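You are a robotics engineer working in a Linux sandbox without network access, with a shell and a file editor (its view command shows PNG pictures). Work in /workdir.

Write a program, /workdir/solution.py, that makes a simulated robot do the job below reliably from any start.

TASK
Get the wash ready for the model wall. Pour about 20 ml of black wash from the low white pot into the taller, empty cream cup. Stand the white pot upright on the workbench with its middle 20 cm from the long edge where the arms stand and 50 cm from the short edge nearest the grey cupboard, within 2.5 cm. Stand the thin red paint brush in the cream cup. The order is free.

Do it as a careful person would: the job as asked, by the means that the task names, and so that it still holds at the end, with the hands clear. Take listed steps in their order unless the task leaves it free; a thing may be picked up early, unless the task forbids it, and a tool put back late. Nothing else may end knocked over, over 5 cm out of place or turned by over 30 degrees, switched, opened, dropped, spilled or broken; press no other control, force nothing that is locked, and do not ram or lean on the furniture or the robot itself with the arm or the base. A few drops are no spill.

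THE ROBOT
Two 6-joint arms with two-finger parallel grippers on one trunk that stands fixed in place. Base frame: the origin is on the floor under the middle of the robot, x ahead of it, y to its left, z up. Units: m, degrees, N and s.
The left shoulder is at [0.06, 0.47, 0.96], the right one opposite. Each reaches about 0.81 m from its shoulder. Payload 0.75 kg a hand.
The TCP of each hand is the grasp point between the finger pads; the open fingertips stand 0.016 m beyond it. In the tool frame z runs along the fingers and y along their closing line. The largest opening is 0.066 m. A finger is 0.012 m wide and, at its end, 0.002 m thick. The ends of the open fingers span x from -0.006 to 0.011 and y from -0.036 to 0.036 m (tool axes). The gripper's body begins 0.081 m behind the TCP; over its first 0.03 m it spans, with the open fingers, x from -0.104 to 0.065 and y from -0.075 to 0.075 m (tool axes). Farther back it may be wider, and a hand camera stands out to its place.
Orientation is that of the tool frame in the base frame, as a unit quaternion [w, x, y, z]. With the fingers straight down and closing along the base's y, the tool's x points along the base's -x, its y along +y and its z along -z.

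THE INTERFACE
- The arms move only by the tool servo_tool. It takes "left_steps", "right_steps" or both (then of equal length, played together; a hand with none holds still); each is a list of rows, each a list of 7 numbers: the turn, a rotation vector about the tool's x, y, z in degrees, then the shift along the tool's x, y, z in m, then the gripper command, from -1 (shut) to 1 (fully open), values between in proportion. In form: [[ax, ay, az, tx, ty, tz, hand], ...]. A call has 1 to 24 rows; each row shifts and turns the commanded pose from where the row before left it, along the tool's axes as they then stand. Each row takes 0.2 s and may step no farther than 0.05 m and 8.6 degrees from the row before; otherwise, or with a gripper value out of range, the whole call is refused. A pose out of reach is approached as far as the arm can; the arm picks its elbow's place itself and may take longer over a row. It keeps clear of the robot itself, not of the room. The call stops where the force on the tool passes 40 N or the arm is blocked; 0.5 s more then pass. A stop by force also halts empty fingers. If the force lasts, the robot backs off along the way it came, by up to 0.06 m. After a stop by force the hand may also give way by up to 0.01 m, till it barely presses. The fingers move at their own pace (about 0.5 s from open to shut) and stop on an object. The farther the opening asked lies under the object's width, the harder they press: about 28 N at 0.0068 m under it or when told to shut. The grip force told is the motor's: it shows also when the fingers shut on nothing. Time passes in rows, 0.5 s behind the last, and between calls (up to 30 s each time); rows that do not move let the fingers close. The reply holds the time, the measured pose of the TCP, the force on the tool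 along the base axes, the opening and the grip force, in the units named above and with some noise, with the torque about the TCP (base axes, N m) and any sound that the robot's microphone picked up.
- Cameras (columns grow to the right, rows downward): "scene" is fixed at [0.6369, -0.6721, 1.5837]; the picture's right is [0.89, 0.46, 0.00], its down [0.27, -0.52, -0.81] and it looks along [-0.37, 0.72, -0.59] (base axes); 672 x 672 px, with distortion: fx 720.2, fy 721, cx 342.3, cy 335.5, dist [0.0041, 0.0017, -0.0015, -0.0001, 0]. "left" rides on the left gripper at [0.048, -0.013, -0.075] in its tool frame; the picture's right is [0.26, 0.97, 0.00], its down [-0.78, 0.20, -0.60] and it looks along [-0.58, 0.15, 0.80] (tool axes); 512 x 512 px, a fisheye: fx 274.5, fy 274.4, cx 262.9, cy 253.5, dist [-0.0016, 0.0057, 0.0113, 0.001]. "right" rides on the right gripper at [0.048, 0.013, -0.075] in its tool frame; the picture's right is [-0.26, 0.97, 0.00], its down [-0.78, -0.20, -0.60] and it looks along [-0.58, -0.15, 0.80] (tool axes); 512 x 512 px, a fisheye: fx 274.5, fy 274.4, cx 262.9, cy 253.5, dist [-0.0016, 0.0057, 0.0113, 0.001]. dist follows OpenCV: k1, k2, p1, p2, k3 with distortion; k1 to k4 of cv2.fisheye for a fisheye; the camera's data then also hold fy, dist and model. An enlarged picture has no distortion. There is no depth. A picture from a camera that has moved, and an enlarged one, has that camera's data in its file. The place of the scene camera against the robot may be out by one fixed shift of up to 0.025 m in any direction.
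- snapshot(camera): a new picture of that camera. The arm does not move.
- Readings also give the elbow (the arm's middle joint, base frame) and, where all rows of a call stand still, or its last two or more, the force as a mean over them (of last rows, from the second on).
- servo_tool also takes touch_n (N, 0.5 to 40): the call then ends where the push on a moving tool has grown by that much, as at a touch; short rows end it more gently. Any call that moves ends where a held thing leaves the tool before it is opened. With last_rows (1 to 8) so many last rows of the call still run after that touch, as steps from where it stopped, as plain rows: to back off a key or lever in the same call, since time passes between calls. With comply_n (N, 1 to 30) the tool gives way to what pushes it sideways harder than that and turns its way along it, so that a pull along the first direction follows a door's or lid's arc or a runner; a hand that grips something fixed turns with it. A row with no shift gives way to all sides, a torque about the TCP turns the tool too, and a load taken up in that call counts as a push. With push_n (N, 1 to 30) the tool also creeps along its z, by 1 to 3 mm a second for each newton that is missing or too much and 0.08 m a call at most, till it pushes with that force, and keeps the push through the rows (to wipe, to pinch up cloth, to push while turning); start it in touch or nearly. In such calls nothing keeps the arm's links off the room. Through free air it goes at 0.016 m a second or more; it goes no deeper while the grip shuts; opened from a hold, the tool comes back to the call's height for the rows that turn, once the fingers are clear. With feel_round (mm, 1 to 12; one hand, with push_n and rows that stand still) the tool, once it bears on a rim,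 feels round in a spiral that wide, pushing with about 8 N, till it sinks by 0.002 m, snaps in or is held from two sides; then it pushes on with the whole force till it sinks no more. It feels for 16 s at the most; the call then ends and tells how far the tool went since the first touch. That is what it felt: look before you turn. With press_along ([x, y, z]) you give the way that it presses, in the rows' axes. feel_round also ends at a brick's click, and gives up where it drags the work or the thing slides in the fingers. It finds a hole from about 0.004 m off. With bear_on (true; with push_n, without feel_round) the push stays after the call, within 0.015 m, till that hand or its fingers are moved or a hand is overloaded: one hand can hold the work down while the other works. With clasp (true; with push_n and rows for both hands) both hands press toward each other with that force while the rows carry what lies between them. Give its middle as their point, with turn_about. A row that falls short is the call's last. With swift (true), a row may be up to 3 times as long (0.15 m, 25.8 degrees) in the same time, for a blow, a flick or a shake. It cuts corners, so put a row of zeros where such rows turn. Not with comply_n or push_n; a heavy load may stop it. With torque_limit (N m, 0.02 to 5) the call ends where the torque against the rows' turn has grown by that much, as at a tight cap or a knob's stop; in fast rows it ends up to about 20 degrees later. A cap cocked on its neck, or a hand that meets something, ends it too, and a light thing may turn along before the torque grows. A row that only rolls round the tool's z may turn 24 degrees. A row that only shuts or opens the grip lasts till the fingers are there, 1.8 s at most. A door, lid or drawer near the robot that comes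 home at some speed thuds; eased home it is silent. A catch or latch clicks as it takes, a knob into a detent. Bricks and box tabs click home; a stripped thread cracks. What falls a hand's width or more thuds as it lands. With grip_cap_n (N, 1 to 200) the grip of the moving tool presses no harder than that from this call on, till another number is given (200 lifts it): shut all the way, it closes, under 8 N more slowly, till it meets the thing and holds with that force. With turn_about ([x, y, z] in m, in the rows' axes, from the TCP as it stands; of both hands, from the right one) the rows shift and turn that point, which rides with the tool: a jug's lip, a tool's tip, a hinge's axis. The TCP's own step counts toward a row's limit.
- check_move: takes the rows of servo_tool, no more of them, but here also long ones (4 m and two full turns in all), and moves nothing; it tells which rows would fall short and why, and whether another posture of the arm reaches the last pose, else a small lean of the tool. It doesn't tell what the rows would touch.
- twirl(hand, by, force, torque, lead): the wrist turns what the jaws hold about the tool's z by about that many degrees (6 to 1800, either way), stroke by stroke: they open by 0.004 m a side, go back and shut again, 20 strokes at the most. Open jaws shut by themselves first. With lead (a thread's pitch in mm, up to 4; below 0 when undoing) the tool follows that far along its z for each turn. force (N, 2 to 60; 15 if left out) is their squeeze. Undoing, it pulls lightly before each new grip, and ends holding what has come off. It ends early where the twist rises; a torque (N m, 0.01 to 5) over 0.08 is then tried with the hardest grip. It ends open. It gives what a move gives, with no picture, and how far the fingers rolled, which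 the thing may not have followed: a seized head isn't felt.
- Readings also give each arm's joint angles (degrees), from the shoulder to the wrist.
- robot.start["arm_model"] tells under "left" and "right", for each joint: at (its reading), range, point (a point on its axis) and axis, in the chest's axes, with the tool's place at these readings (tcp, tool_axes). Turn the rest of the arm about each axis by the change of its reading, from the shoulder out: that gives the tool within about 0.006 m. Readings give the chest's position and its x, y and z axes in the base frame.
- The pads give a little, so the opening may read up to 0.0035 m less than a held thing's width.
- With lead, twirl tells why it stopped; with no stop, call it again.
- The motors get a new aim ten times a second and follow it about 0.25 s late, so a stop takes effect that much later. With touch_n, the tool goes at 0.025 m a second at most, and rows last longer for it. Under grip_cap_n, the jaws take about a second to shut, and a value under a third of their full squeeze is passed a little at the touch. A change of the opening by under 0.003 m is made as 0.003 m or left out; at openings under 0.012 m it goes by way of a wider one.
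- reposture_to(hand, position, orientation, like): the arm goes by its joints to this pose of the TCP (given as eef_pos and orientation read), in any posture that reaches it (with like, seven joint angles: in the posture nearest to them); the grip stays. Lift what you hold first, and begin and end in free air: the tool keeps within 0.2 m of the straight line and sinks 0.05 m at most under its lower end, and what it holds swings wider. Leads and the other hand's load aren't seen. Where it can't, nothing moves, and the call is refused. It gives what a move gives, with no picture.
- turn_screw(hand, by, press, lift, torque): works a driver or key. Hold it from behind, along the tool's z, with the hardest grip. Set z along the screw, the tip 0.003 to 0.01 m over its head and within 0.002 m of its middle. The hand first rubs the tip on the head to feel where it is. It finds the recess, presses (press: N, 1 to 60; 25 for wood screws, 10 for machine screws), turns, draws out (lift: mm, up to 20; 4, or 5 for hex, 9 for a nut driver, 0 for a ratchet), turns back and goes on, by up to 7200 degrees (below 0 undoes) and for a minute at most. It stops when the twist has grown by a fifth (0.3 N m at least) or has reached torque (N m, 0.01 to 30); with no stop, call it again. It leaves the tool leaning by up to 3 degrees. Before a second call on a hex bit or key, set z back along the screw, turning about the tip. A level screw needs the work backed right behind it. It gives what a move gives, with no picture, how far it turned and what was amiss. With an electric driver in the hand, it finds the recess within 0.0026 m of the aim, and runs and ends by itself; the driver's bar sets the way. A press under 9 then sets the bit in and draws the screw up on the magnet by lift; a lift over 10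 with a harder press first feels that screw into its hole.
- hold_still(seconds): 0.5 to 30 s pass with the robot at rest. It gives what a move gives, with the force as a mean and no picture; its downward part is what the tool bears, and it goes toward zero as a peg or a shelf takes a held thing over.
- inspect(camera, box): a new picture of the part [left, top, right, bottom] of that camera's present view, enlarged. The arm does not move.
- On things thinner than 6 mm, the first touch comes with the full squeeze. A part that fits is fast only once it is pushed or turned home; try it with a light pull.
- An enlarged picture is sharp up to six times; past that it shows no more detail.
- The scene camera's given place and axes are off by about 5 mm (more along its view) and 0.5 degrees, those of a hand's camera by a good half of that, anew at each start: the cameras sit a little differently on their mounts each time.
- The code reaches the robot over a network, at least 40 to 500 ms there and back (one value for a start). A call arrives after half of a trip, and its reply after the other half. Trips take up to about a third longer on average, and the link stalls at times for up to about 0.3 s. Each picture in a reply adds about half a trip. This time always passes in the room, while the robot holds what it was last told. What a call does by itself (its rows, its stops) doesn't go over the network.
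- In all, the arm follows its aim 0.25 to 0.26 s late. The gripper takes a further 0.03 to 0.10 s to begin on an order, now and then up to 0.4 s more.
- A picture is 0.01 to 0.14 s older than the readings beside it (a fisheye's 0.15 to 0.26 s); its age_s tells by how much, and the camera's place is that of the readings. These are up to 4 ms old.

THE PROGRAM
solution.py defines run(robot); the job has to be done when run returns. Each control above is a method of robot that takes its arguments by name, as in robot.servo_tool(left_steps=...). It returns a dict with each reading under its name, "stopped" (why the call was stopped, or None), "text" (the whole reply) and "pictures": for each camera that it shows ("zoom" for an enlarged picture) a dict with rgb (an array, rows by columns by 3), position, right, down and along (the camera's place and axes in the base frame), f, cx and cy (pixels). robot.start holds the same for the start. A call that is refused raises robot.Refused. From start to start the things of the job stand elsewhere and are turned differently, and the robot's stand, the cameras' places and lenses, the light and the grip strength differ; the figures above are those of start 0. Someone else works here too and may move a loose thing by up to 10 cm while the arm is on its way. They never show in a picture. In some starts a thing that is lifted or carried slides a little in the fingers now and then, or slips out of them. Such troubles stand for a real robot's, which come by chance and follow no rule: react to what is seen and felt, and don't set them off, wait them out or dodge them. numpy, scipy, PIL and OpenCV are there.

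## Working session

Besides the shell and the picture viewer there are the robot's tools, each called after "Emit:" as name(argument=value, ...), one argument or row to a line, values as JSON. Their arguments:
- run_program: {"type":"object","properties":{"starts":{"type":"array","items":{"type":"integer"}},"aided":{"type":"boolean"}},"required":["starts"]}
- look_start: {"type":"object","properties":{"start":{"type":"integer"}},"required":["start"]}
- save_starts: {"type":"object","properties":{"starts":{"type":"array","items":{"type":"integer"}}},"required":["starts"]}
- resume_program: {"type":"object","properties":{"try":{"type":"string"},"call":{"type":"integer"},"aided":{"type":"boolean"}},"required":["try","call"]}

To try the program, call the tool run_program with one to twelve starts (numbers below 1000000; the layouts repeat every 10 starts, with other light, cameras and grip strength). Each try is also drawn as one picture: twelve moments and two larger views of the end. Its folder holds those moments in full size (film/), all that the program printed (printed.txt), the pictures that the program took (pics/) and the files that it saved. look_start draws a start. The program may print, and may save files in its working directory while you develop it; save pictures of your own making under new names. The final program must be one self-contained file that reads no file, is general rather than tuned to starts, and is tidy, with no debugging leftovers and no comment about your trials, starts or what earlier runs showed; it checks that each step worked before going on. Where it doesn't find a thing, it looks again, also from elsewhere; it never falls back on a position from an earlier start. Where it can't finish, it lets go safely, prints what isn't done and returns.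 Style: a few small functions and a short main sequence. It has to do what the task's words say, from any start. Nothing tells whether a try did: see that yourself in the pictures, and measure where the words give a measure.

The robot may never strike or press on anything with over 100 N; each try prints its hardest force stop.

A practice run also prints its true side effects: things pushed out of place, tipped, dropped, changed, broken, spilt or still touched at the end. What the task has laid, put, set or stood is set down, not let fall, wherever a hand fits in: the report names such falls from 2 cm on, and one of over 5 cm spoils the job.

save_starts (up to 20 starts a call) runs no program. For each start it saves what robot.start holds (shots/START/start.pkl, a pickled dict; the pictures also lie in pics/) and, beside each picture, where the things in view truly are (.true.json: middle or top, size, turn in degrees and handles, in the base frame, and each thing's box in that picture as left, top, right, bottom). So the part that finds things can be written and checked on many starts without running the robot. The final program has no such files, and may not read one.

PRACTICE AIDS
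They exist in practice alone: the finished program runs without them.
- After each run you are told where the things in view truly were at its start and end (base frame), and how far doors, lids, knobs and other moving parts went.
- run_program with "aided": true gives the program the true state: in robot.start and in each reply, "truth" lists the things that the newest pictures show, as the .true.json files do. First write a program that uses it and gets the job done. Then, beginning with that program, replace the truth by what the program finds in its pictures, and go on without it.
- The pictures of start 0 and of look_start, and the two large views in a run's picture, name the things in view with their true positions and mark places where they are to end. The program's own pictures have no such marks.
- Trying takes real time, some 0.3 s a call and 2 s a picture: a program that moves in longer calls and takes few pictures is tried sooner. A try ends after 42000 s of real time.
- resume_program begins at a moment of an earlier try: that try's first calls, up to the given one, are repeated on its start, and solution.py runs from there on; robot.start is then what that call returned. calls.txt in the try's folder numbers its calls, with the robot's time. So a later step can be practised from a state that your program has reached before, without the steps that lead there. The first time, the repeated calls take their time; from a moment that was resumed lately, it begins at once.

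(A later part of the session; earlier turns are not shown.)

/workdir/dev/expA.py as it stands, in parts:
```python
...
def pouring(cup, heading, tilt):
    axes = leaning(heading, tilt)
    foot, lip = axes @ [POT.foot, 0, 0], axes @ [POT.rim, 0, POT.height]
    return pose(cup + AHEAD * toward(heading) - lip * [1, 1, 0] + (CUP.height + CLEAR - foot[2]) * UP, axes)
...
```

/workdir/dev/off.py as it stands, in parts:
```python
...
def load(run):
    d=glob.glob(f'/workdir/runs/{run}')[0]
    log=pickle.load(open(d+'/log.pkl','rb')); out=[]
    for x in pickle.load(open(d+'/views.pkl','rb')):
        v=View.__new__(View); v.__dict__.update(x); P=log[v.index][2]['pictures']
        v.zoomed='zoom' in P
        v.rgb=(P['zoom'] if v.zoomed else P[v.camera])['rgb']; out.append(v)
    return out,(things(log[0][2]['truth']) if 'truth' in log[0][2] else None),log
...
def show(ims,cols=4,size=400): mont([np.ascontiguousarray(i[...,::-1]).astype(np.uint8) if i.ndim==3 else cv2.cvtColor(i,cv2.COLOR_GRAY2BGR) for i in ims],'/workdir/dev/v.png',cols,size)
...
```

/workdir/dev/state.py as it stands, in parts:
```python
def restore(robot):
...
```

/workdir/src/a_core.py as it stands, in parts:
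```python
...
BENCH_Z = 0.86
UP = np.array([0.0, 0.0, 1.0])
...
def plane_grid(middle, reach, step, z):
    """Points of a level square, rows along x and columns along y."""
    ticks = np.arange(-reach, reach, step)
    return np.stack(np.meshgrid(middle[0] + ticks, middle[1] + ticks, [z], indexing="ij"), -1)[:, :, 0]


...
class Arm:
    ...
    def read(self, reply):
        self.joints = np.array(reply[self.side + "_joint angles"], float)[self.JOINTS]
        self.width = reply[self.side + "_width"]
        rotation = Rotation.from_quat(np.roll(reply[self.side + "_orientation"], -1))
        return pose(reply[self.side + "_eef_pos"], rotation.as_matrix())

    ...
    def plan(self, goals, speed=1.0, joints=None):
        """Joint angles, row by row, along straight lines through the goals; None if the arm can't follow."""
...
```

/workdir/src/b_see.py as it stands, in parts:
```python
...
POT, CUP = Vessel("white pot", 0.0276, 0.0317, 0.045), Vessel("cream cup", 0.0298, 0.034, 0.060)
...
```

```bash
cd /workdir && cat src/c_job.py
```

```text
# ---------------------------------------------------------------- looking and planning

WANTED_ML, OPEN, SEEN = 20.0, 0.066, 0.7
# Where the hands look over the bench from: x, y, z, heading and pitch.
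SURVEY = {"right": [(0.42, -0.22, 1.08, 0, 0), (0.42, -0.22, 1.06, 90, 0), (0.52, -0.14, 1.06, 20, 30),
                    (0.44, -0.08, 1.08, 45, 20), (0.36, -0.16, 1.07, -90, 0)],
          "left": [(0.40, 0.80, 1.15, 0, 10), (0.40, 0.70, 1.15, 0, 0), (0.40, 0.60, 1.15, 0, 0),
                   (0.42, 0.48, 1.14, 0, 0), (0.42, 0.35, 1.12, 0, 0), (0.42, 0.22, 1.10, 0, 0),
                   (0.42, 0.08, 1.08, -30, 15), (0.56, 0.10, 1.06, -35, 35), (0.58, 0.26, 1.08, -10, 20),
                   (0.56, 0.38, 1.11, 0, 20), (0.50, 0.30, 1.08, -90, 0), (0.46, 0.18, 1.06, -110, 0),
                   (0.46, 0.20, 1.06, 90, 0), (0.50, 0.34, 1.10, 90, 0)]}


def hand_shape():
    """Points that fill the open fingers, the gripper's body and the wrist, in tool axes."""
    points = np.mgrid[-0.104:0.07:0.012, -0.072:0.08:0.012, -0.225:0.02:0.012].reshape(3, -1).T
    x, y, depth = np.abs(points - [0.002, 0.0, 0.016]).T
    fingers = (x < 0.011 + 0.25 * depth) & (y < 0.04 + 0.4 * depth)
    return points[np.select([depth < 0.09, depth < 0.13], [fingers, depth > 0], np.hypot(x, y) < 0.05)]


HAND = hand_shape()


class Job:
    """The robot and what it knows about the bench."""

    def __init__(self, robot):
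        self.robot, self.left, self.right = robot, Arm(robot, "left"), Arm(robot, "right")
        self.eyes = Eyes(robot, self.left, self.right)
        self.places, self.spot, self.clutter = {}, None, None
        self.pot_hold = None  # the tool's pose in the pot's frame, while the pot is held
        self.brush_pick = None  # the arm that holds the brush, and its pose when it picked it up


def park(arm):
    arm.rise(1.02)
    arm.swing(pose([0.28, 0.85 * arm.shoulder[1], 1.14], pointing(-65 * np.sign(arm.shoulder[1]), 50)))


def tour(job, arm):
    """Views of the bench from all of an arm's survey places."""
    for *place, heading, pitch in SURVEY[arm.side]:
        arm.swing(pose(place, pointing(heading, pitch)))
        yield job.eyes.look(arm.side)
    park(arm)


def survey(job):
    """Learn the reading errors, and find the pot, the cup, the pot's spot and what else stands about."""
    views = [job.eyes.learn(job.eyes.look("scene"))]
    views += [job.eyes.learn(view) for arm in (job.right, job.left) for view in tour(job, arm)]
    job.spot, job.clutter = find_spot(views), find_clutter(views)
    for vessel in (POT, CUP):
        job.places[vessel] = vessel.find(views, (0.55, 0.12), 0.32)[0][:3, 3]
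        job.clutter = job.clutter[np.linalg.norm((job.clutter - job.places[vessel])[:, :2], axis=1) > vessel.rim + 0.014]


def look_at(job, arm, point, distance, swerve=0.0):
    """A view of a point from obliquely above, past the fingertips."""
    heading = heading_of(point - arm.shoulder) + swerve
    goals = [pose(point, pointing(heading, pitch)) @ pose([-0.035, 0, 0.075 - distance]) for pitch in (33, 45, 60)]
    arm.swing(next((goal for goal in goals if arm.reaches([goal])), goals[-1]))
    return job.eyes.look(arm.side)


def inspect(job, vessel):
    """Find a vessel afresh from close above, and tell the millilitres in it."""
    for distance, swerve in ((0.18, 0), (0.26, 0), (0.18, 0), (0.3, -40), (0.18, -25), (0.3, 40), (0.18, 25)):
        expected = job.places[vessel]
        view = look_at(job, job.left, expected + vessel.height * UP, distance, swerve)
        frame, share = vessel.find([view], expected, distance - 0.08)
        if share > SEEN:
            job.places[vessel] = frame[:3, 3]
            if np.linalg.norm(frame[:3, 3] - expected) < 0.02:
                close = job.eyes.zoom(view, placed(frame, vessel.shape))
                return vessel.content(close, vessel.fit([close], frame, (0.005, 0.005, 0.005, 0, 0, 0))[0])
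    raise Trouble(f"the {vessel.name} is not seen standing upright")


def choose(arm, options, obstacles, shape=HAND):
    """Merit and key of the reachable option (key, cost, poses) that keeps clearest of the obstacles."""
    tree = cKDTree(obstacles)

    def merit(cost, goals):
        room = tree.query(np.vstack([placed(goal, shape) for goal in goals]), distance_upper_bound=0.03)[0]
        return min(room.min(), 0.03) - 1e-4 * np.sum(room < 0.006) - cost

    ranked = sorted(((merit(cost, goals), key, goals) for key, cost, goals in options), key=lambda option: -option[0])
    return next(((value, key) for value, key, goals in ranked if arm.reaches(goals)), (-np.inf, None))


# ---------------------------------------------------------------- handling the pot

CARRY = 0.115 * UP


def pot_grip(pitch):
    """The tool's pose in the pot's frame, across the pot just under its rim."""
    return pose([0.002, 0.0, POT.height - 0.010], pointing(0, pitch))


def standing(place, heading, back=0.0, up=0.0):
    return pose(place - back * toward(heading) + up * UP, leaning(heading, 0))


def pouring(cup, heading, tilt):
    """The tilted pot's frame with both lip and foot over the cup's mouth, since the wash runs down its side."""
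    axes = leaning(heading, tilt)
    foot, lip = axes @ [POT.foot, 0, 0], axes @ [POT.rim, 0, POT.height]
    return pose(cup - (0.42 * foot + 0.58 * lip) * [1, 1, 0] + (CUP.height + 0.011 - foot[2]) * UP, axes)


def plan_pot(job, tilts):
    """The pitch of the grip, and the headings for taking the pot, for setting it down and for pouring."""
    arm, pot, cup = job.left, job.places[POT], job.places[CUP]

    def best(pitch, place, swerves, frames, obstacles, load):
        middle = heading_of(place - arm.shoulder) + np.mean(swerves)
        headings = middle - np.mean(swerves) + np.arange(swerves[0], swerves[1] + 1, 10)
        options = [(heading, 1.5e-4 * abs(heading - middle), [frame @ pot_grip(pitch) for frame in frames(heading)])
                   for heading in headings]
        return choose(arm, options, obstacles, np.vstack([HAND, placed(np.linalg.inv(pot_grip(pitch)), load)]))

    def visit(pitch, place):
        def frames(heading):
            return [standing(place, heading, *offset) for offset in ((0.033, 0.06), (0.033, 0), (-0.01, 0), (-0.01, 0.12))]
        return best(pitch, place, (-70, 70), frames, np.vstack([job.clutter, cup + CUP.shape]), POT.shape[:0])

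    def tip(pitch):
        def frames(heading):
            return [standing(cup + CARRY, heading, 0.04)] + [pouring(cup, heading, tilt) for tilt in tilts]
        return best(pitch, cup, (-120, -20), frames, job.clutter, POT.shape)

    plans = {pitch: np.array([visit(pitch, pot), visit(pitch, job.spot), tip(pitch)], float) for pitch in range(10, 60, 10)}
    pitch = max(plans, key=lambda pitch: plans[pitch][:, 0].min() + plans[pitch][:, 0].mean() - 3e-4 * abs(pitch - 30))
    if not np.isfinite(plans[pitch]).all():
        raise Trouble("the pot, its spot or the cup is out of reach")
    return pitch, *plans[pitch][:, 1]


def track_pot(job):
    """See how the pot now sits in the fingers."""
    arm = job.left
    if not 0.05 < arm.width < 0.064:
        job.places[POT], job.pot_hold = np.r_[arm.tool[:2, 3], BENCH_Z], None
        raise Trouble("the pot is not in the fingers")
    view, expected = job.eyes.look(arm.side), arm.tool @ np.linalg.inv(job.pot_hold)
    fits = [POT.fit([view], expected, (0.004, 0.004, 0.004, 0.1, 0.1, 0), (reach, reach / 2, 0.002, 0.002))
            for reach in (0.003, 0.01)]
    frame, share = max(fits, key=lambda fit: fit[1])
    if share > SEEN:
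        axes = Rotation.align_vectors([frame[:3, 2], arm.tool[:3, 1]], [UP, [0, 1, 0]], [1e4, 1])[0].as_matrix()
        job.pot_hold = np.linalg.inv(pose(frame[:3, 3], axes)) @ arm.tool


def take_pot(job, pitch, heading):
    """Come down beside the pot, slide the open fingers round it, and lift it."""
    arm, grip = job.left, pot_grip(pitch)
    arm.swing(standing(job.places[POT], heading, 0.033, 0.11) @ grip)
    for back, up in ((0.033, 0.07), (0.033, 0.035), (0.033, 0.0), (0.02, 0.0)):
        arm.move(standing(job.places[POT], heading, back, up) @ grip, speed=0.3, exact=True)
        frame, share = POT.find([job.eyes.look(arm.side)], job.places[POT], 0.0)
        if share < SEEN or np.linalg.norm(frame[:3, 3] - job.places[POT]) > 0.012:
            raise Trouble("the pot is not where it was")
        job.places[POT] = frame[:3, 3]
    arm.move(standing(job.places[POT], heading) @ grip, speed=0.1)
    arm.set_jaws(0.0)
    job.pot_hold = np.linalg.inv(standing(job.places[POT], heading)) @ arm.tool
    for lift in (0.02 * UP, CARRY):
        track_pot(job)
        arm.move(standing(job.places[POT] + lift, heading) @ job.pot_hold, speed=0.3)


def cup_stays(job):
    """Whether the scene camera or the free hand still sees the cup at its place."""
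    for camera in ("scene", "right"):
        view, frame = job.eyes.look(camera), pose(job.places[CUP])
        if view.sees(job.places[CUP]):
            close = job.eyes.zoom(view, placed(frame, CUP.shape))
            if CUP.fit([close], frame, (0.005, 0.005, 0.005, 0, 0, 0), (0.01, 0.005, 0.003, 0.003))[1] > 0.6:
                return True
    return False


def pour(job, heading, first, last):
    """Tilt the pot slowly over the cup, through the range of tilts in which it pours, and back."""
    arm, cup = job.left, job.places[CUP]

    def tilt(start, end, speed, exact=False):
        track_pot(job)
        arm.move(*(pouring(cup, heading, angle) @ job.pot_hold for angle in np.linspace(start, end, 4)[1:]),
                 speed=speed, exact=exact)

    track_pot(job)
    arm.move(standing(cup + CARRY, heading, 0.04) @ job.pot_hold, speed=0.4)
    tilt(0, first - 14, 0.3, exact=True)
    if not cup_stays(job):
        raise Trouble("the cup is not where it was")
    tilt(first - 14, first - 7, 0.2, exact=True)
    stages = np.linspace(first - 7, last, 6)
    for start, end in zip(stages, [*stages[1:], last]):
        tilt(start, end, 0.1)
    job.robot.hold_still(seconds=2.0)
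    tilt(last, last - 25, 0.4)
    job.robot.hold_still(seconds=2.0)


def set_pot_down(job, place, heading):
    arm = job.left
    now = arm.tool @ np.linalg.inv(job.pot_hold)
    arm.move(standing(np.r_[now[:2, 3], BENCH_Z] + CARRY, heading_of(now[:3, 0])) @ job.pot_hold, speed=0.4)
    for lift, speed in ((CARRY, 0.4), (0.04 * UP, 0.3), (0.012 * UP, 0.2)):
        track_pot(job)
        arm.move(standing(place + lift, heading) @ job.pot_hold, speed=speed, exact=True)
    if not arm.touch_down(0.03):
        raise Trouble("the pot did not meet the bench")
    arm.set_jaws(OPEN)
    job.places[POT], job.pot_hold = place, None
    arm.move(shifted(arm.tool, 0.012 * UP - 0.02 * toward(heading)), speed=0.15)
    arm.rise(1.0)


def pour_wash(job):
    """Pour, with the pot ending on its spot, and measure the cup; top it up if it is short."""
    for _ in range(4):
        missing = WANTED_ML - inspect(job, CUP)
        if missing < 2.0:
            break
        content = inspect(job, POT)
        first, last = POT.tilt_for(content), POT.tilt_for(content - missing)
        pitch, take_heading, set_heading, pour_heading = plan_pot(job, (first - 14, first, last + 4))
        take_pot(job, pitch, take_heading)
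        pour(job, pour_heading, first, last)
        set_pot_down(job, job.spot, set_heading)
    if abs(missing) > 4.0:
        raise Trouble(f"the cup holds {WANTED_ML - missing:.0f} ml")


def stand_pot(job):
    for _ in range(3):
        inspect(job, POT)
        if np.linalg.norm(job.places[POT] - job.spot) < 0.012:
            return
        pitch, take_heading, set_heading, _ = plan_pot(job, ())
        take_pot(job, pitch, take_heading)
        set_pot_down(job, job.spot, set_heading)
    raise Trouble("the pot is off its spot")


# ---------------------------------------------------------------- handling the brush

BRUSH_GRIP = pose([-0.011, 0.0, 0.112], leaning(0, 90))  # the tool's pose in the brush's frame: tip, and z to the handle


def seek_brush(job):
    grid = plane_grid((0.6, 0.0), 0.5, 0.001, BRUSH_Z)
    views = chain([job.eyes.look("scene")], tour(job, job.right), tour(job, job.left))
    brush = next(filter(None, (find_brush(view, grid) for view in views)), None)
    if brush is None:
        raise Trouble("the red brush is not seen")
    return brush


def over_brush(brush, up):
    return pose(brush.tip + up * UP, leaning(heading_of(brush.along), 90)) @ BRUSH_GRIP


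def take_brush(job, arm, brush):
    """Pinch the handle from above, with the fingertips on the bench, and lift it."""
    arm.swing(over_brush(brush, 0.14))
    arm.set_jaws(0.044)
    for up in (0.08, 0.04, 0.018):
        arm.move(over_brush(brush, up), speed=0.4, exact=True)
        seen = find_brush(job.eyes.look(arm.side), plane_grid(arm.tool[:2, 3], 0.13, 0.001, BRUSH_Z))
        if seen is None or np.linalg.norm(seen.tip - brush.tip) > 0.01 + up / 4:
            raise Trouble("the brush is not where it was")
        brush = seen
    arm.set_jaws(0.024)
    arm.move(over_brush(brush, 0.014), speed=0.2, exact=True)
    if not arm.touch_down(0.03):
        raise Trouble("the fingers did not meet the bench")
    arm.set_jaws(0.0)
    job.brush_pick = arm, arm.tool
    arm.move(over_brush(brush, 0.02), speed=0.2)
    check_brush_held(job, arm)
    arm.rise(1.08)
    check_brush_held(job, arm)


def check_brush_held(job, arm):
    if not 0.002 < arm.width < 0.012:
        job.brush_pick = None
        raise Trouble("the brush is not in the fingers")


def track_brush(job, arm, watcher):
    """The tool's pose in the brush's frame, as seen from the side in the plane between the fingers."""
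    check_brush_held(job, arm)
    grid = placed(arm.tool, plane_grid((0, 0), 0.13, 0.001, 0.0)[..., [0, 2, 1]])
    sights = (find_brush(job.eyes.look(camera), grid, -arm.tool[:3, 0]) for camera in (watcher.side, "scene"))
    brush = next(filter(None, sights), None)
    if brush is None:
        raise Trouble("the brush is not seen in the fingers")
    across = arm.tool[:3, 1]
    return np.linalg.inv(pose(brush.tip, np.c_[np.cross(across, brush.along), across, brush.along])) @ arm.tool


def dipping(cup, heading, forward, side, hold):
    """Tool poses that bring the bristles over the cup, dip them, lean the brush toward the rim, and draw back."""
    upright, leant = (Rotation.from_euler("ZYX", [heading, forward, lean], degrees=True).as_matrix() for lean in (0, side))
    frames = [pose(cup + up * UP - 0.03 * upright[:, 2] * [1, 1, 0], upright) for up in (0.125, 0.08, 0.03)]
    release = pose(cup + 0.008 * UP - 0.03 * leant[:, 2] * [1, 1, 0], leant) @ hold
    clear = release @ pose([0, 0, -0.04])
    return [frame @ hold for frame in frames] + [release, clear, shifted(clear, 0.1 * UP)]


def plan_brush(job, arm):
    cup, reach = job.places[CUP], heading_of(job.places[CUP] - arm.shoulder)
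    keys = [(reach + swerve, forward, side) for swerve, forward, side in product(range(-40, 41, 10), (0, 8, 16), (-30, 30))]
    options = [(key, 2e-4 * abs(key[0] - reach), dipping(cup, *key, BRUSH_GRIP)) for key in keys]
    key = choose(arm, options, np.vstack([job.clutter, cup + CUP.shape, job.places[POT] + POT.shape]))[1]
    if key is None:
        raise Trouble(f"the {arm.side} arm can't bring the brush to the cup")
    return key


def stand_brush(job):
    """One hand stands the brush in the cup, bristles down, while the other watches."""
    park(job.left)
    brush = seek_brush(job)
    arm, watcher = job.right, job.left
    plan_brush(job, arm)
    take_brush(job, arm, brush)
    inspect(job, CUP)
    cup, way, hold = job.places[CUP], plan_brush(job, arm), BRUSH_GRIP
    look_at(job, watcher, cup + 0.08 * UP, 0.27)
    arm.swing(dipping(cup, *way, hold)[0])
    for stage in (1, 2):
        hold = track_brush(job, arm, watcher)
        if CUP.fit([job.eyes.look(watcher.side)], pose(cup))[1] < 0.6:
            raise Trouble("the cup is not where it was")
        arm.move(dipping(cup, *way, hold)[stage], speed=0.3, exact=True)
    release, clear, above = dipping(cup, *way, hold)[3:]
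    arm.move(release, speed=0.25)
    arm.set_jaws(0.014)
    job.brush_pick = None
    arm.set_jaws(0.05)
    arm.move(clear, above, speed=0.3)
    park(arm)
    if not any(brush_stands(job.eyes.look(camera), cup) for camera in (watcher.side, "scene")):
        raise Trouble("the brush is not seen standing in the cup")


# ---------------------------------------------------------------- main sequence

def let_go(job):
    """Put down whatever is held and bring both hands clear."""
    if job.pot_hold is not None:
        set_pot_down(job, job.spot, heading_of(job.spot - job.left.shoulder))
    if job.brush_pick is not None:
        arm, pick = job.brush_pick
        arm.rise(1.1)
        arm.swing(shifted(pick, 0.16 * UP))
        arm.move(shifted(pick, 0.014 * UP), speed=0.4, exact=True)
        arm.touch_down(0.03)
        arm.set_jaws(0.024)
        job.brush_pick = None
    for arm in (job.left, job.right):
        park(arm)
        arm.set_jaws(OPEN)


def attempt(job, step, tries=4):
    """Run a step until it has worked; False if it never did."""
    for again in range(tries):
        try:
            if again:
                let_go(job)
            step(job)
            return True
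        except (Trouble, job.robot.Refused) as trouble:
            print(f"{step.__name__}: {trouble}")
    return False


def run(robot):
    job = Job(robot)
    steps = {"pouring 20 ml of wash into the cup": pour_wash, "standing the pot on its spot": stand_pot,
             "standing the brush in the cup": stand_brush}
    surveyed = attempt(job, survey, 2)
    for words, step in steps.items():
        if not (surveyed and attempt(job, step)):
            print(f"Not done: {words}.")
        attempt(job, let_go)
```

```bash
cd /workdir && for f in dev/build.sh dev/trace.py dev/var.sh dev/exp.tpl dev/resume.py dev/pn.sh dev/off.py dev/mo.py dev/expA.py dev/expB.py dev/t7.py; do echo "=== $f"; cat $f; done; ls runs
```

```text
=== dev/build.sh
#!/bin/sh
cd /workdir; if [ "$1" = final ]; then cat src/*.py > solution.py; else cat src/*.py $1 dev/trace.py > solution.py; fi; python3 -m pyflakes solution.py 2>/dev/null; wc -l solution.py
=== dev/trace.py


# ---- development harness (not part of the solution)
import pickle, time as _time, traceback
_OUT = open("notes.txt", "w")
def note(*a):
    with np.printoptions(suppress=True, precision=4, linewidth=200):
        print(*a, file=_OUT, flush=True)
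class _Rec:
    def __init__(s, robot):
        s.r, s.start, s.Refused, s.log, s.clock = robot, robot.start, robot.Refused, [("start", {}, robot.start)], 0
    def __getattr__(s, name):
        def call(**kw):
            r = getattr(s.r, name)(**kw); s.log.append((name, kw, r))
            s.clock = r.get("clock", s.clock)
            if r.get("stopped"): note("STOP", len(s.log) - 1, r["stopped"])
            extra = [k for k in r if k not in s.start and "allow a turn" not in k and "mean force" not in k and "stopped in" not in k and name == "servo_tool"]
            if extra: note("EXTRA", len(s.log) - 1, {k: r[k] for k in extra})
            return r
        return call
_follow = Arm.follow
def _f(self, path, **o):
    ok = _follow(self, path, **o)
    m = gap(self.true_chain(path[-1])[0], self.tool)
    note(" mv", len(self.robot.log) - 1, self.side, self.robot.clock, self.tool[:3, 3].round(3), "err", (m[:3] * 1000).round(1), np.degrees(m[3:]).round(1), "q", self.joints.round(0), "dq", (self.joints - path[-1]).round(1), "w", self.width)
    return ok
Arm.follow = _f
_VIEWS = []
_view = Eyes.view
def _v(self, data, camera):
    v = _view(self, data, camera); v.index = len(self.robot.log) - 1
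    v.tool = self.arms[camera].tool if camera in self.arms else None
    _VIEWS.append(v)
    return v
Eyes.view = _v
_run = run
def run(robot):
    rec = _Rec(robot)
    try:
        _run(rec)
    except Exception:
        note(traceback.format_exc()); raise
    finally:
        pickle.dump(rec.log, open("log.pkl", "wb"))
        pickle.dump([{k: x for k, x in v.__dict__.items() if k not in ("rgb", "rates")} for v in _VIEWS], open("views.pkl", "wb"))
def _wrap(name, show):
    f = globals()[name]
    def g(*a, **k):
        t = _time.process_time(); note(">", name)
        try: r = f(*a, **k)
        except Trouble as e: note("TROUBLE", name, e); raise
        note("<", name, "%.1fs" % (_time.process_time() - t), show(r, *a)); return r
    g.__name__ = name; globals()[name] = g
def _pot(job):
    f = job.left.tool @ np.linalg.inv(job.pot_hold)
    return job.pot_hold[:3, 3] * 1000, Rotation.from_matrix(job.pot_hold[:3, :3] @ pointing(0).T).as_rotvec(degrees=True).round(1), "tilt", round(np.degrees(np.arccos(f[2, 2])), 1)
_SUM = []
_wrap("find_spot", lambda r, *a: r); _wrap("find_clutter", lambda r, *a: (np.save("clutter.npy", r), len(r)))
_wrap("survey", lambda r, job: (list(job.places.values()), job.eyes.errors))
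_wrap("inspect", lambda r, job, v: (v.name, r, job.places[v], print(v.name[-3:], round(r, 1), end="; ")))
_wrap("plan_pot", lambda r, job, t: (np.array(r), np.array(t))); _wrap("choose", lambda r, *a: r)
_wrap("track_pot", lambda r, job: _pot(job)); _wrap("cup_stays", lambda r, *a: r)
_wrap("find_brush", lambda r, *a: r); _wrap("track_brush", lambda r, *a: gap(BRUSH_GRIP, r)); _wrap("brush_stands", lambda r, *a: r)
_fit = Vessel.fit
def _ft(self, views, *a, **k):
    r = _fit(self, views, *a, **k)
    if r[1] > .55 or len(a) > 1: note("   fit", self.name, views[0].index, r[0][:3, 3], round(r[1], 2))
    return r
Vessel.fit = _ft
=== dev/var.sh
#!/bin/sh
cd /workdir; sed "s/PARAMS/$1/; s/, HEAD/, ${2:--107.3}/" dev/exp.tpl > dev/exp.py; dev/build.sh "dev/state.py dev/exp.py" >/dev/null
=== dev/exp.tpl

AHEAD, CLEAR, FIRST, LAST, ROWS, HOLD = PARAMS
def pouring(cup, heading, tilt):
    axes = leaning(heading, tilt)
    foot, lip = axes @ [POT.foot, 0, 0], axes @ [POT.rim, 0, POT.height]
    return pose(cup + AHEAD * toward(heading) - lip * [1, 1, 0] + (CUP.height + CLEAR - foot[2]) * UP, axes)
def run(robot):
    job = restore(robot); arm, cup, h = job.left, job.places[CUP], HEAD
    track_pot(job)
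    arm.move(*(shifted(pouring(cup, h, a), .004 * UP) @ job.pot_hold for a in (10, 20, FIRST - 3)), speed=.3, exact=True); track_pot(job)
    arm.move(pouring(cup, h, FIRST) @ job.pot_hold, speed=.3, exact=True)
    angles = [*np.linspace(FIRST, LAST, ROWS + 1)[1:], *[LAST] * HOLD, *np.linspace(LAST, FIRST, 4)[1:]]
    arm.travel(arm.plan([pouring(cup, h, a) @ job.pot_hold for a in angles], 3))
    job.robot.hold_still(seconds=2.0)
    set_pot_down(job, job.spot, -24)
    inspect(job, POT); inspect(job, CUP); inspect(job, CUP); look_at(job, arm, cup + [.1, .15, .1], .25)
    job.eyes.zoom(job.eyes.look("scene"), cup + np.array(list(product((-.05, .05), repeat=3))))
=== dev/resume.py
"""resume.py RUN CALL -> dev/state.py holding the job's state after that call"""
import sys,pickle,os,time,base64,zlib,numpy as np
run,N=sys.argv[1],int(sys.argv[2]); d='/workdir/runs/'+run
log=pickle.load(open(d+'/log.pkl','rb')); src=open(d+'/solution.py').read().split('# ---- development harness')[0]
time.sleep=lambda s:None
class Done(BaseException): pass
class Fake:
    class Refused(Exception): pass
    def __init__(s): s.i=0; s.start=log[0][2]
    def __getattr__(s,n):
        def c(**k):
            if s.i==N: raise Done
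            s.i+=1; assert log[s.i][0]==n,(s.i,n,log[s.i][0]); return log[s.i][2]
        return c
G={}; exec(src,G); J=[]; init=G['Job'].__init__
G['Job'].__init__=lambda s,r:(init(s,r),J.append(s))[0]
assert log[N+1][0] in('snapshot','inspect'),'next call must be a picture'
try: G['run'](Fake())
except Done: pass
j=J[0]; L=lambda x:x.tolist() if isinstance(x,np.ndarray) else x
S={'arms':{a.side:{k:L(v) for k,v in a.__dict__.items() if k!='robot'} for a in(j.left,j.right)},'errors':L(j.eyes.errors),'places':[L(j.places[G[n]]) for n in('POT','CUP')],'spot':L(j.spot),'clutter':L(j.clutter[::3].round(3)),'hold':L(j.pot_hold)}
open('/workdir/dev/state.py','w').write('''
def restore(robot):
    import json, zlib, base64
    S = json.loads(zlib.decompress(base64.b64decode(%r)))
    A = lambda x: np.array(x) if isinstance(x, list) else x
    job = Job.__new__(Job); job.robot = robot
    for side, d in S['arms'].items():
        a = Arm.__new__(Arm); a.__dict__.update({k: A(v) for k, v in d.items()}); a.robot = robot; setattr(job, side, a)
    job.eyes = Eyes(robot, job.left, job.right); job.eyes.errors = A(S['errors'])
    job.places = {POT: A(S['places'][0]), CUP: A(S['places'][1])}; job.spot = A(S['spot']); job.clutter = A(S['clutter']); job.pot_hold = A(S['hold']); job.brush_pick = None
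    return job
'''%base64.b64encode(zlib.compress(__import__('json').dumps(S).encode())).decode())
=== dev/pn.sh
#!/bin/sh
# pour notes of a run
awk '/< plan_pot/{p=1} /< inspect/{if(p){print; p=0; n++; if(n>='${2:-1}')exit}} p' runs/$1/notes.txt | grep -v '^>' | grep -v '   fit' | sed 's/ q \[.*w / w /; s/array//g; s/np.float64//; s/  */ /g; s/\([0-9]\.[0-9]\)[0-9][0-9][0-9]\([],]\)/\1\2/g' | cut -c1-130
=== dev/off.py
import pickle,glob,os,sys,numpy as np,cv2
np.set_printoptions(suppress=True,precision=4,linewidth=200)
for _f in sorted(glob.glob('/workdir/src/*.py')): exec(compile(open(_f).read(),_f,'exec'))
sys.path.insert(0,'/workdir/dev')
from mo import mont
def things(T):
    return {t['name']:t for t in (T if isinstance(T,list) else T['things'])}
def load(run):
    d=glob.glob(f'/workdir/runs/{run}')[0]
    log=pickle.load(open(d+'/log.pkl','rb')); out=[]
    for x in pickle.load(open(d+'/views.pkl','rb')):
        v=View.__new__(View); v.__dict__.update(x); P=log[v.index][2]['pictures']
        v.zoomed='zoom' in P
        v.rgb=(P['zoom'] if v.zoomed else P[v.camera])['rgb']; out.append(v)
    return out,(things(log[0][2]['truth']) if 'truth' in log[0][2] else None),log
class Fake:
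    class Refused(Exception): pass
    def __init__(s,log): s.log=log; s.i=0; s.start=log[0][2]
    def __getattr__(s,n):
        def c(**k):
            s.i+=1; assert s.log[s.i][0]==n,(s.i,n,s.log[s.i][0]); return s.log[s.i][2]
        return c
def show(ims,cols=4,size=400): mont([np.ascontiguousarray(i[...,::-1]).astype(np.uint8) if i.ndim==3 else cv2.cvtColor(i,cv2.COLOR_GRAY2BGR) for i in ims],'/workdir/dev/v.png',cols,size)
def over(v,ves,frame,extra=None,size=400,pad=.7):
    px=v.project(placed(frame,ves.shape)); m=(px.max(0)+px.min(0))/2; h=np.ptp(px,axis=0).max()*pad; k=size/2/h
    im=cv2.warpAffine(v.rgb,np.array([[k,0,(h-m[0])*k],[0,k,(h-m[1])*k]]),(size,size),flags=cv2.INTER_CUBIC)
    f=lambda p:((p-m+h)*k)
    for p in np.vstack([cv2.convexHull(f(px).astype(np.float32))[:,0],f(px[-72:])]): cv2.circle(im,tuple((p*4).astype(int).tolist()),4,(255,0,0),-1,16,2)
    if extra is not None:
        for p in f(v.project(extra)): cv2.circle(im,tuple((p*4).astype(int).tolist()),4,(0,255,0),-1,16,2)
    return im
=== dev/mo.py
import sys,cv2,numpy as np
def mont(fs,out,cols=3,size=512):
    ims=[]
    for f in fs:
        im=cv2.imread(f) if isinstance(f,str) else f
        im=cv2.resize(im,(size,size),interpolation=cv2.INTER_AREA)
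        if isinstance(f,str): cv2.putText(im,f.split('/')[-1][:-4],(5,18),0,.55,(0,255,255),1)
        ims.append(im)
    while len(ims)%cols: ims.append(np.zeros_like(ims[0]))
    cv2.imwrite(out,np.vstack([np.hstack(ims[i:i+cols]) for i in range(0,len(ims),cols)]))
if __name__=='__main__':
    mont(sys.argv[3:],'/workdir/dev/v.png',int(sys.argv[1]),int(sys.argv[2]))
=== dev/expA.py

AHEAD, CLEAR, FIRST, LAST, ROWS, HOLD = 0.003, 0.005, 32, 56, 24, 5
def pouring(cup, heading, tilt):
    axes = leaning(heading, tilt)
    foot, lip = axes @ [POT.foot, 0, 0], axes @ [POT.rim, 0, POT.height]
    return pose(cup + AHEAD * toward(heading) - lip * [1, 1, 0] + (CUP.height + CLEAR - foot[2]) * UP, axes)
def run(robot):
    job = restore(robot); arm, cup, h = job.left, job.places[CUP], -107.3
    track_pot(job)
    far = cup + [.13, 0, -.02]
    arm.move(pouring(cup + .03 * UP, h, 20) @ job.pot_hold, pouring(far, h, 20) @ job.pot_hold, speed=.4)
    arm.move(*(shifted(pouring(far, h, a), .02 * UP) @ job.pot_hold for a in (40, 60, 80, 100)), speed=.3)
    job.robot.hold_still(seconds=5.0); job.eyes.look("left")
=== dev/expB.py

AHEAD, CLEAR, FIRST, LAST, ROWS, HOLD = 0.003, 0.005, 32, 56, 24, 5
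def pouring(cup, heading, tilt):
    axes = leaning(heading, tilt)
    foot, lip = axes @ [POT.foot, 0, 0], axes @ [POT.rim, 0, POT.height]
    return pose(cup + AHEAD * toward(heading) - lip * [1, 1, 0] + (CUP.height + CLEAR - foot[2]) * UP, axes)
def run(robot):
    job = restore(robot); arm, cup, h = job.left, job.places[CUP], -107.3
    track_pot(job)
    arm.move(*(shifted(pouring(cup, h, a), .004 * UP) @ job.pot_hold for a in (10, 20, FIRST - 3)), speed=.3, exact=True); track_pot(job)
    arm.move(pouring(cup, h, FIRST) @ job.pot_hold, speed=.3, exact=True)
    angles = [*np.linspace(FIRST, LAST, ROWS + 1)[1:], *[LAST] * HOLD, *np.linspace(LAST, FIRST, 4)[1:]]
    arm.travel(arm.plan([pouring(cup, h, a) @ job.pot_hold for a in angles], 3))
    job.robot.hold_still(seconds=2.0)
    far = cup + [.13, 0, -.02]
    arm.move(pouring(cup + .03 * UP, h, 20) @ job.pot_hold, pouring(far, h, 20) @ job.pot_hold, speed=.4)
    arm.move(*(shifted(pouring(far, h, a), .02 * UP) @ job.pot_hold for a in (40, 60, 80, 100)), speed=.3)
    job.robot.hold_still(seconds=5.0); job.eyes.look("left")
=== dev/t7.py
exec(open('dev/off.py').read())
import time
for s in map(int,sys.argv[1:]):
    V,T,log=load(f'011_start{s}'); job=Job(Fake(log)); t=time.time()
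    if s==20:
        for arm in (job.left,job.right): print([None if (q:=arm.posture(pose(p[:3],pointing(*p[3:])))) is None else int(q[2]) for p in SURVEY[arm.side]], arm.posture(pose([0.28, 0.85 * arm.shoulder[1], 1.14], pointing(-65 * np.sign(arm.shoulder[1]), 50))))
    vs=[V[0]]+V[3:19]+[V[21],V[25]]
    job.spot,job.clutter=find_spot(vs),find_clutter(vs); t1=time.time()
    for vessel in (POT, CUP):
        job.places[vessel] = vessel.find(vs, (0.55, 0.12), 0.32)[0][:3, 3]
        job.clutter = job.clutter[np.linalg.norm((job.clutter - job.places[vessel])[:, :2], axis=1) > vessel.rim + 0.014]
    t2=time.time(); R=[]; _c=choose
    def choose(*a): R.append(_c(*a)); return R[-1]
    p=plan_pot(job,(25,39,62)); t3=time.time(); b=plan_brush(job,job.right); choose=_c
    print(s,job.spot[:2],job.places[POT][:2],job.places[CUP][:2],np.round(p),np.round(b),np.round([r[0]*1000 for r in R]),np.diff([t,t1,t2,t3,time.time()]).round())
    g=plane_grid((.6,0),.5,.001,BRUSH_Z); print([None if (b:=find_brush(V[i],g)) is None else (b.tip[:2].round(3).tolist(),round(heading_of(b.along))) for i in (0,3,27,28)])
002_start0
003_start1
003_start19
003_start4
004_start4
005_start4
006_start4
007_start4
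008_start4
009_start4
010_start12
010_start4
011_start20
011_start21
011_start22
011_start23
011_start25
011_start26
011_start27
011_start28
011_start29
012_start31
012_start35
013_start31
014_start31
015_start31
016_start31
017_start31
018_start31
```

```bash
cd /workdir && cat > dev/t8.py <<'E'
exec(open('dev/off.py').read())
exec(open('dev/state.py').read())
exec(open('dev/expA.py').read())
job=restore(None); arm,cup,h=job.left,job.places[CUP],-107.3
print(cup, job.spot, job.places[POT])
for off in ([.08,0,0],[.08,.05,0],[.08,.1,0],[0,.1,0],[.05,.12,0]):
  for last in (90,95,100,110):
    far=cup+off
    g=[pouring(cup + .03 * UP, h, 20) @ job.pot_hold, pouring(far, h, 20) @ job.pot_hold]+[pouring(far, h, a) @ job.pot_hold for a in (40, 60, 80, last)]
    print(off,last,arm.plan(g,.4) is not None)
E
python3 dev/t8.py; cat runs/018_start31/printed.txt | tail -5
```

```text
[0.4114 0.2022 0.8582] [0.5513 0.2454 0.86  ] [0.631  0.2487 0.859 ]
[0.08, 0, 0] 90 True
[0.08, 0, 0] 95 True
[0.08, 0, 0] 100 True
[0.08, 0, 0] 110 False
[0.08, 0.05, 0] 90 True
[0.08, 0.05, 0] 95 True
[0.08, 0.05, 0] 100 True
[0.08, 0.05, 0] 110 True
[0.08, 0.1, 0] 90 True
[0.08, 0.1, 0] 95 True
[0.08, 0.1, 0] 100 True
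[0.08, 0.1, 0] 110 True
[0, 0.1, 0] 90 True
[0, 0.1, 0] 95 True
[0, 0.1, 0] 100 True
[0, 0.1, 0] 110 True
[0.05, 0.12, 0] 90 True
[0.05, 0.12, 0] 95 True
[0.05, 0.12, 0] 100 True
[0.05, 0.12, 0] 110 True
    arm.move(*(shifted(pouring(far, h, a), .02 * UP) @ job.pot_hold for a in (40, 60, 80, 100)), speed=.3)
    ~~~~~~~~^^^^^^^^^^^^^^^^^^^^^^^^^^^^^^^^^^^^^^^^^^^^^^^^^^^^^^^^^^^^^^^^^^^^^^^^^^^^^^^^^^^^^^^^^^^^^^
  File "solution.py", line 204, in move
    raise Trouble(f"the {self.side} arm can't reach {goals[-1][:3, 3].round(2)}")
<run_path>.Trouble: the left arm can't reach [0.54 0.21 0.94]
```

```bash
cd /workdir && sed -i 's/far = cup + \[.13, 0, -.02\]/far = cup + [.09, .06, -.02]/; s/(40, 60, 80, 100)/(40, 60, 80, 108)/' dev/expA.py dev/expB.py && dev/build.sh "dev/state.py dev/expA.py"
```

```text
1049 solution.py
```

Emit:
resume_program(
  try="012_start31",
  call=73,
  aided=true,
)

```text
start 31: the program ran to its end; ended at 218 s after 7 calls; force stops 0; side effects: wash pot tipped; spilled 38 ml or g; wash pot is still touched; craft mat is still touched; something was spilt; picture: runs/019_start31/film.png
truly, at the start (base frame, m): wash pot middle [0.632, 0.251, 0.883], turned -136.0 degrees; mixing cup middle [0.411, 0.202, 0.89], turned 54.0 degrees; workbench top [0.75, -0.09, 0.86], turned 90.0 degrees; red paint brush middle [0.359, -0.132, 0.867], turned 91.0 degrees; lid middle [0.408, 0.408, 0.953], turned 77.0 degrees; lid middle [0.4, 0.35, 0.953], turned 65.0 degrees; lid middle [0.4, 0.466, 0.953], turned 89.0 degrees; lid middle [0.408, 0.524, 0.953], turned 101.0 degrees; white paint bottle middle [0.408, 0.408, 0.909], turned 77.0 degrees; black paint bottle middle [0.4, 0.35, 0.909], turned 65.0 degrees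; grey paint bottle middle [0.4, 0.466, 0.909], turned 89.0 degrees; lid middle [0.4, 0.582, 0.953], turned 113.0 degrees; umber paint bottle middle [0.408, 0.524, 0.909], turned 101.0 degrees; small model wall middle [0.52, 0.38, 0.889], turned -84.0 degrees; model wall middle [0.456, -0.05, 0.895], turned 137.0 degrees; ochre paint bottle middle [0.4, 0.582, 0.909], turned 113.0 degrees
truly, at the end (base frame, m): wash pot middle [0.501, 0.267, 0.964], turned -180.0 degrees; mixing cup middle [0.411, 0.202, 0.89], turned 54.0 degrees; workbench top [0.75, -0.09, 0.86], turned 90.0 degrees; red paint brush middle [0.359, -0.132, 0.867], turned 91.0 degrees; lid middle [0.4, 0.35, 0.953], turned 65.0 degrees; small model wall middle [0.52, 0.38, 0.889], turned -84.0 degrees; black paint bottle middle [0.4, 0.35, 0.909], turned 65.0 degrees; lid middle [0.408, 0.408, 0.953], turned 77.0 degrees; white paint bottle middle [0.408, 0.408, 0.909], turned 77.0 degrees; long palette middle [0.443, 0.084, 0.864], turned 90.0 degrees; rinse tin middle [0.578, 0.065, 0.901], turned 90.0 degrees; sanding block middle [0.66, 0.38, 0.875], turned 172.0 degrees; lid middle [0.4, 0.466, 0.953], turned 89.0 degrees; grey paint bottle middle [0.4, 0.466, 0.909], turned 89.0 degrees; square palette middle [0.498, 0.012, 0.864], turned 90.0 degrees; bare foam block middle [0.56, 0.52, 0.892], turned -102.0 degrees
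```

```bash
cd /workdir && dev/build.sh "dev/state.py dev/expB.py"
```

```text
1054 solution.py
```

Emit:
resume_program(
  try="012_start31",
  call=73,
  aided=true,
)

```text
start 31: the program ran to its end; ended at 234 s after 13 calls; force stops 0; side effects: wash pot tipped; spilled 16 ml or g; wash pot is still touched; craft mat is still touched; something was spilt; picture: runs/020_start31/film.png
truly, at the start (base frame, m): wash pot middle [0.632, 0.251, 0.883], turned -136.0 degrees; mixing cup middle [0.411, 0.202, 0.89], turned 54.0 degrees; workbench top [0.75, -0.09, 0.86], turned 90.0 degrees; red paint brush middle [0.359, -0.132, 0.867], turned 91.0 degrees; lid middle [0.408, 0.408, 0.953], turned 77.0 degrees; lid middle [0.4, 0.35, 0.953], turned 65.0 degrees; lid middle [0.4, 0.466, 0.953], turned 89.0 degrees; lid middle [0.408, 0.524, 0.953], turned 101.0 degrees; white paint bottle middle [0.408, 0.408, 0.909], turned 77.0 degrees; black paint bottle middle [0.4, 0.35, 0.909], turned 65.0 degrees; grey paint bottle middle [0.4, 0.466, 0.909], turned 89.0 degrees; lid middle [0.4, 0.582, 0.953], turned 113.0 degrees; umber paint bottle middle [0.408, 0.524, 0.909], turned 101.0 degrees; small model wall middle [0.52, 0.38, 0.889], turned -84.0 degrees; model wall middle [0.456, -0.05, 0.895], turned 137.0 degrees; ochre paint bottle middle [0.4, 0.582, 0.909], turned 113.0 degrees
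truly, at the end (base frame, m): wash pot middle [0.501, 0.268, 0.965], turned -176.0 degrees; mixing cup middle [0.411, 0.202, 0.89], turned 54.0 degrees; workbench top [0.75, -0.09, 0.86], turned 90.0 degrees; red paint brush middle [0.359, -0.132, 0.867], turned 91.0 degrees; lid middle [0.4, 0.35, 0.953], turned 65.0 degrees; small model wall middle [0.52, 0.38, 0.889], turned -84.0 degrees; black paint bottle middle [0.4, 0.35, 0.909], turned 65.0 degrees; lid middle [0.408, 0.408, 0.953], turned 77.0 degrees; white paint bottle middle [0.408, 0.408, 0.909], turned 77.0 degrees; long palette middle [0.443, 0.084, 0.864], turned 90.0 degrees; rinse tin middle [0.578, 0.065, 0.901], turned 90.0 degrees; sanding block middle [0.66, 0.38, 0.875], turned 172.0 degrees; lid middle [0.4, 0.466, 0.953], turned 89.0 degrees; grey paint bottle middle [0.4, 0.466, 0.909], turned 89.0 degrees; square palette middle [0.498, 0.012, 0.864], turned 90.0 degrees; bare foam block middle [0.56, 0.52, 0.892], turned -102.0 degrees
```

```bash
cd /workdir; ls runs/019_start31/pics runs/020_start31/pics runs/019_start31/film | tail -50; for r in 013 014 015 016 017 018; do echo $r; grep '^AHEAD' runs/${r}_start31/solution.py; head -c 200 runs/${r}_start31/printed.txt | head -1; done
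```

```text
runs/019_start31/film:
00_187s.png
01_187s.png
02_198s.png
03_198s.png
04_198s.png
05_198s.png
06_209s.png
07_209s.png
08_209s.png
09_209s.png
10_218s.png
11_218s.png

runs/019_start31/pics:
097_left.json
097_left.png
105_left.json
105_left.png

runs/020_start31/pics:
097_left.json
097_left.png
100_left.json
100_left.png
113_left.json
113_left.png
013
014
AHEAD, CLEAR, FIRST, LAST, ROWS, HOLD = 0.0, 0.005, 32, 56, 3, 8
pot 21.3; cup 21.4; cup 22.2; 015
AHEAD, CLEAR, FIRST, LAST, ROWS, HOLD = 0.003, 0.005, 32, 56, 24, 5
pot 21.1; cup 21.9; cup 22.2; 016
AHEAD, CLEAR, FIRST, LAST, ROWS, HOLD = -0.008, 0.005, 32, 56, 12, 5
pot 22.2; cup 19.4; cup 20.7; 017
AHEAD, CLEAR, FIRST, LAST, ROWS, HOLD = 0.003, 0.005, 32, 56, 24, 5
Traceback (most recent call last):
018
AHEAD, CLEAR, FIRST, LAST, ROWS, HOLD = 0.003, 0.005, 32, 56, 24, 5
Traceback (most recent call last):
```

```bash
cd /workdir && python3 dev/mo.py 2 512 runs/019_start31/pics/105_left.png runs/020_start31/pics/113_left.png runs/019_start31/film/11_218s.png $(ls runs/020_start31/film/11*)
```

```text
(no output)
```

View /workdir/dev/v.png

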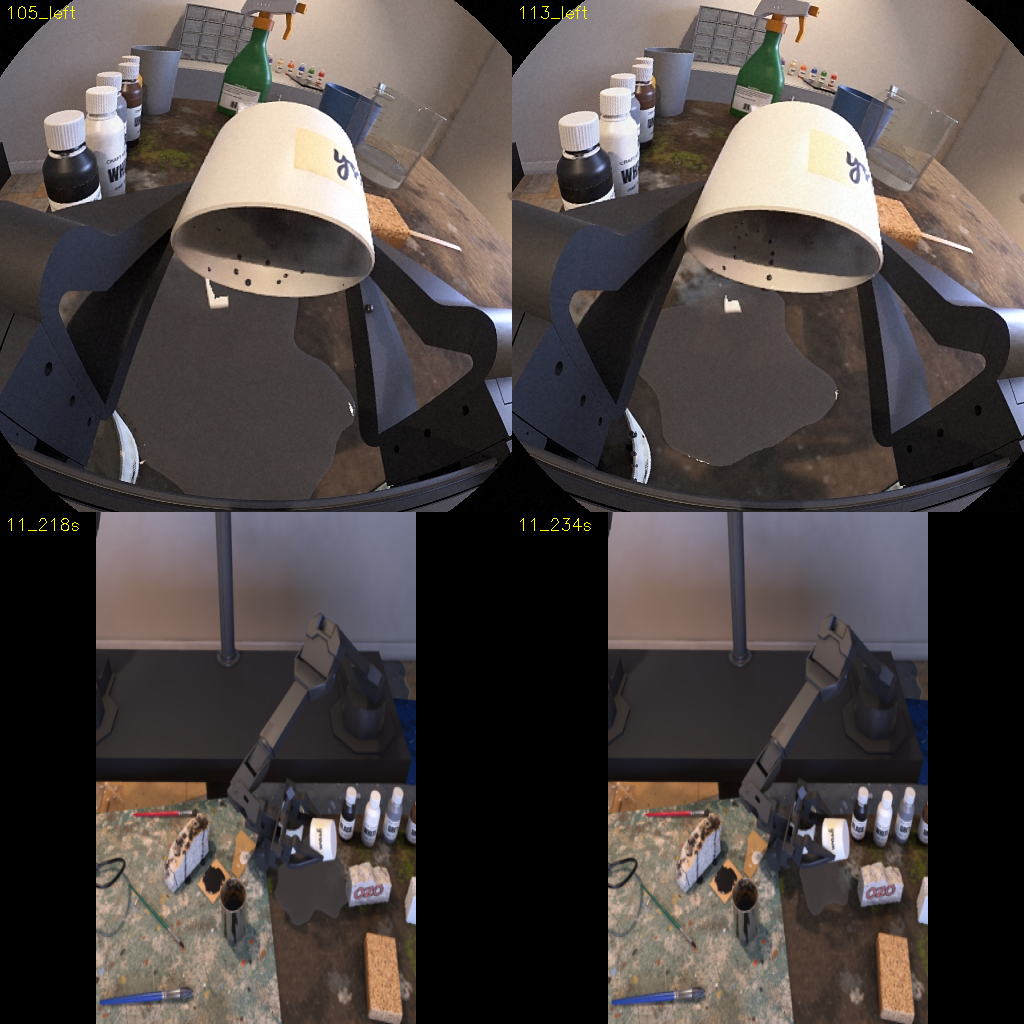

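```bash
cd /workdir && for r in 011_start20 011_start29 012_start31 012_start35 013_start31 014_start31 015_start31 019_start31 020_start31; do ls -l --time-style=full-iso runs/$r/solution.py runs/$r/notes.txt runs/$r/film.png | awk '{print $7, $9}'; done; tail -3 runs/012_start31/calls.txt; tail -3 runs/012_start35/calls.txt; cat runs/020_start31/calls.txt | tail -16 | cut -c1-150
```

```text
00:00:00.000000000 runs/011_start20/film.png
07:19:35.102129922 runs/011_start20/notes.txt
07:16:18.409922703 runs/011_start20/solution.py
00:00:00.000000000 runs/011_start29/film.png
07:19:50.382129236 runs/011_start29/notes.txt
07:16:18.946006120 runs/011_start29/solution.py
00:00:00.000000000 runs/012_start31/film.png
08:09:53.065994389 runs/012_start31/notes.txt
07:32:10.346535914 runs/012_start31/solution.py
00:00:00.000000000 runs/012_start35/film.png
08:44:30.341901101 runs/012_start35/notes.txt
07:32:10.375841261 runs/012_start35/solution.py
00:00:00.000000000 runs/013_start31/film.png
09:10:19.261831541 runs/013_start31/notes.txt
08:48:46.002786384 runs/013_start31/solution.py
00:00:00.000000000 runs/014_start31/film.png
09:33:53.773768017 runs/014_start31/notes.txt
09:14:54.878293459 runs/014_start31/solution.py
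00:00:00.000000000 runs/015_start31/film.png
09:58:21.737702092 runs/015_start31/notes.txt
09:36:05.476109955 runs/015_start31/solution.py
00:00:00.000000000 runs/019_start31/film.png
10:48:31.805566913 runs/019_start31/notes.txt
10:44:45.460342780 runs/019_start31/solution.py
00:00:00.000000000 runs/020_start31/film.png
11:03:26.845526718 runs/020_start31/notes.txt
10:49:44.957712307 runs/020_start31/solution.py
199 422.5 s servo_tool
200 423.7 s servo_tool
201 425.5 s servo_tool
356 720.5 s servo_tool
357 721.5 s servo_tool
358 723.3 s servo_tool
71 181.0 s snapshot
72 186.9 s servo_tool
73 192.3 s servo_tool
74 192.9 s snapshot
75 197.7 s servo_tool
76 198.3 s snapshot
77 199.9 s servo_tool
78 205.5 s servo_tool
79 208.1 s servo_tool
80 210.8 s hold_still
81 214.8 s servo_tool
82 220.5 s servo_tool
83 226.0 s servo_tool
84 227.8 s servo_tool
85 233.5 s hold_still
86 234.2 s snapshot
```

```bash
cd /workdir && cat > dev/t9.py <<'E'
exec(open('dev/off.py').read())
ims=[]
for run in sys.argv[1:]:
    V,T,log=load(run); C=np.load(glob.glob(f'runs/{run}')[0]+'/clutter.npy')
    g=plane_grid((.56,.16),.32,.001,BENCH_Z); H=np.zeros(g.shape[:2])
    ij=np.round((C[:,:2]-g[0,0,:2])/.001).astype(int)
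    np.maximum.at(H,(ij[:,0],ij[:,1]),C[:,2]-BENCH_Z); H=cv2.dilate(H,np.ones((3,4)))
    im=cv2.applyColorMap((H/.125*255).astype(np.uint8),cv2.COLORMAP_TURBO)[...,::-1].copy(); im[H==0]=0
    for n,t in (T or {}).items():
        if 'middle' in t and 'size' in t:
            c=np.array(t['middle'][:2]); s=np.array(t['size'][:2])/2; a=np.radians(t.get('turn',t.get('turned',0)) or 0); R=np.array([[np.cos(a),-np.sin(a)],[np.sin(a),np.cos(a)]])
            P=(c+(np.array([[1,1],[1,-1],[-1,-1],[-1,1]])*s)@R.T-g[0,0,:2])/.001
            cv2.polylines(im,[P[:,::-1].astype(np.int32)],True,(255,255,255),1)
    ims.append(im[::-1,::-1])
show(ims,min(len(ims),2),640)
E
python3 dev/t9.py 012_start31 012_start35
```

```text
(no output)
```

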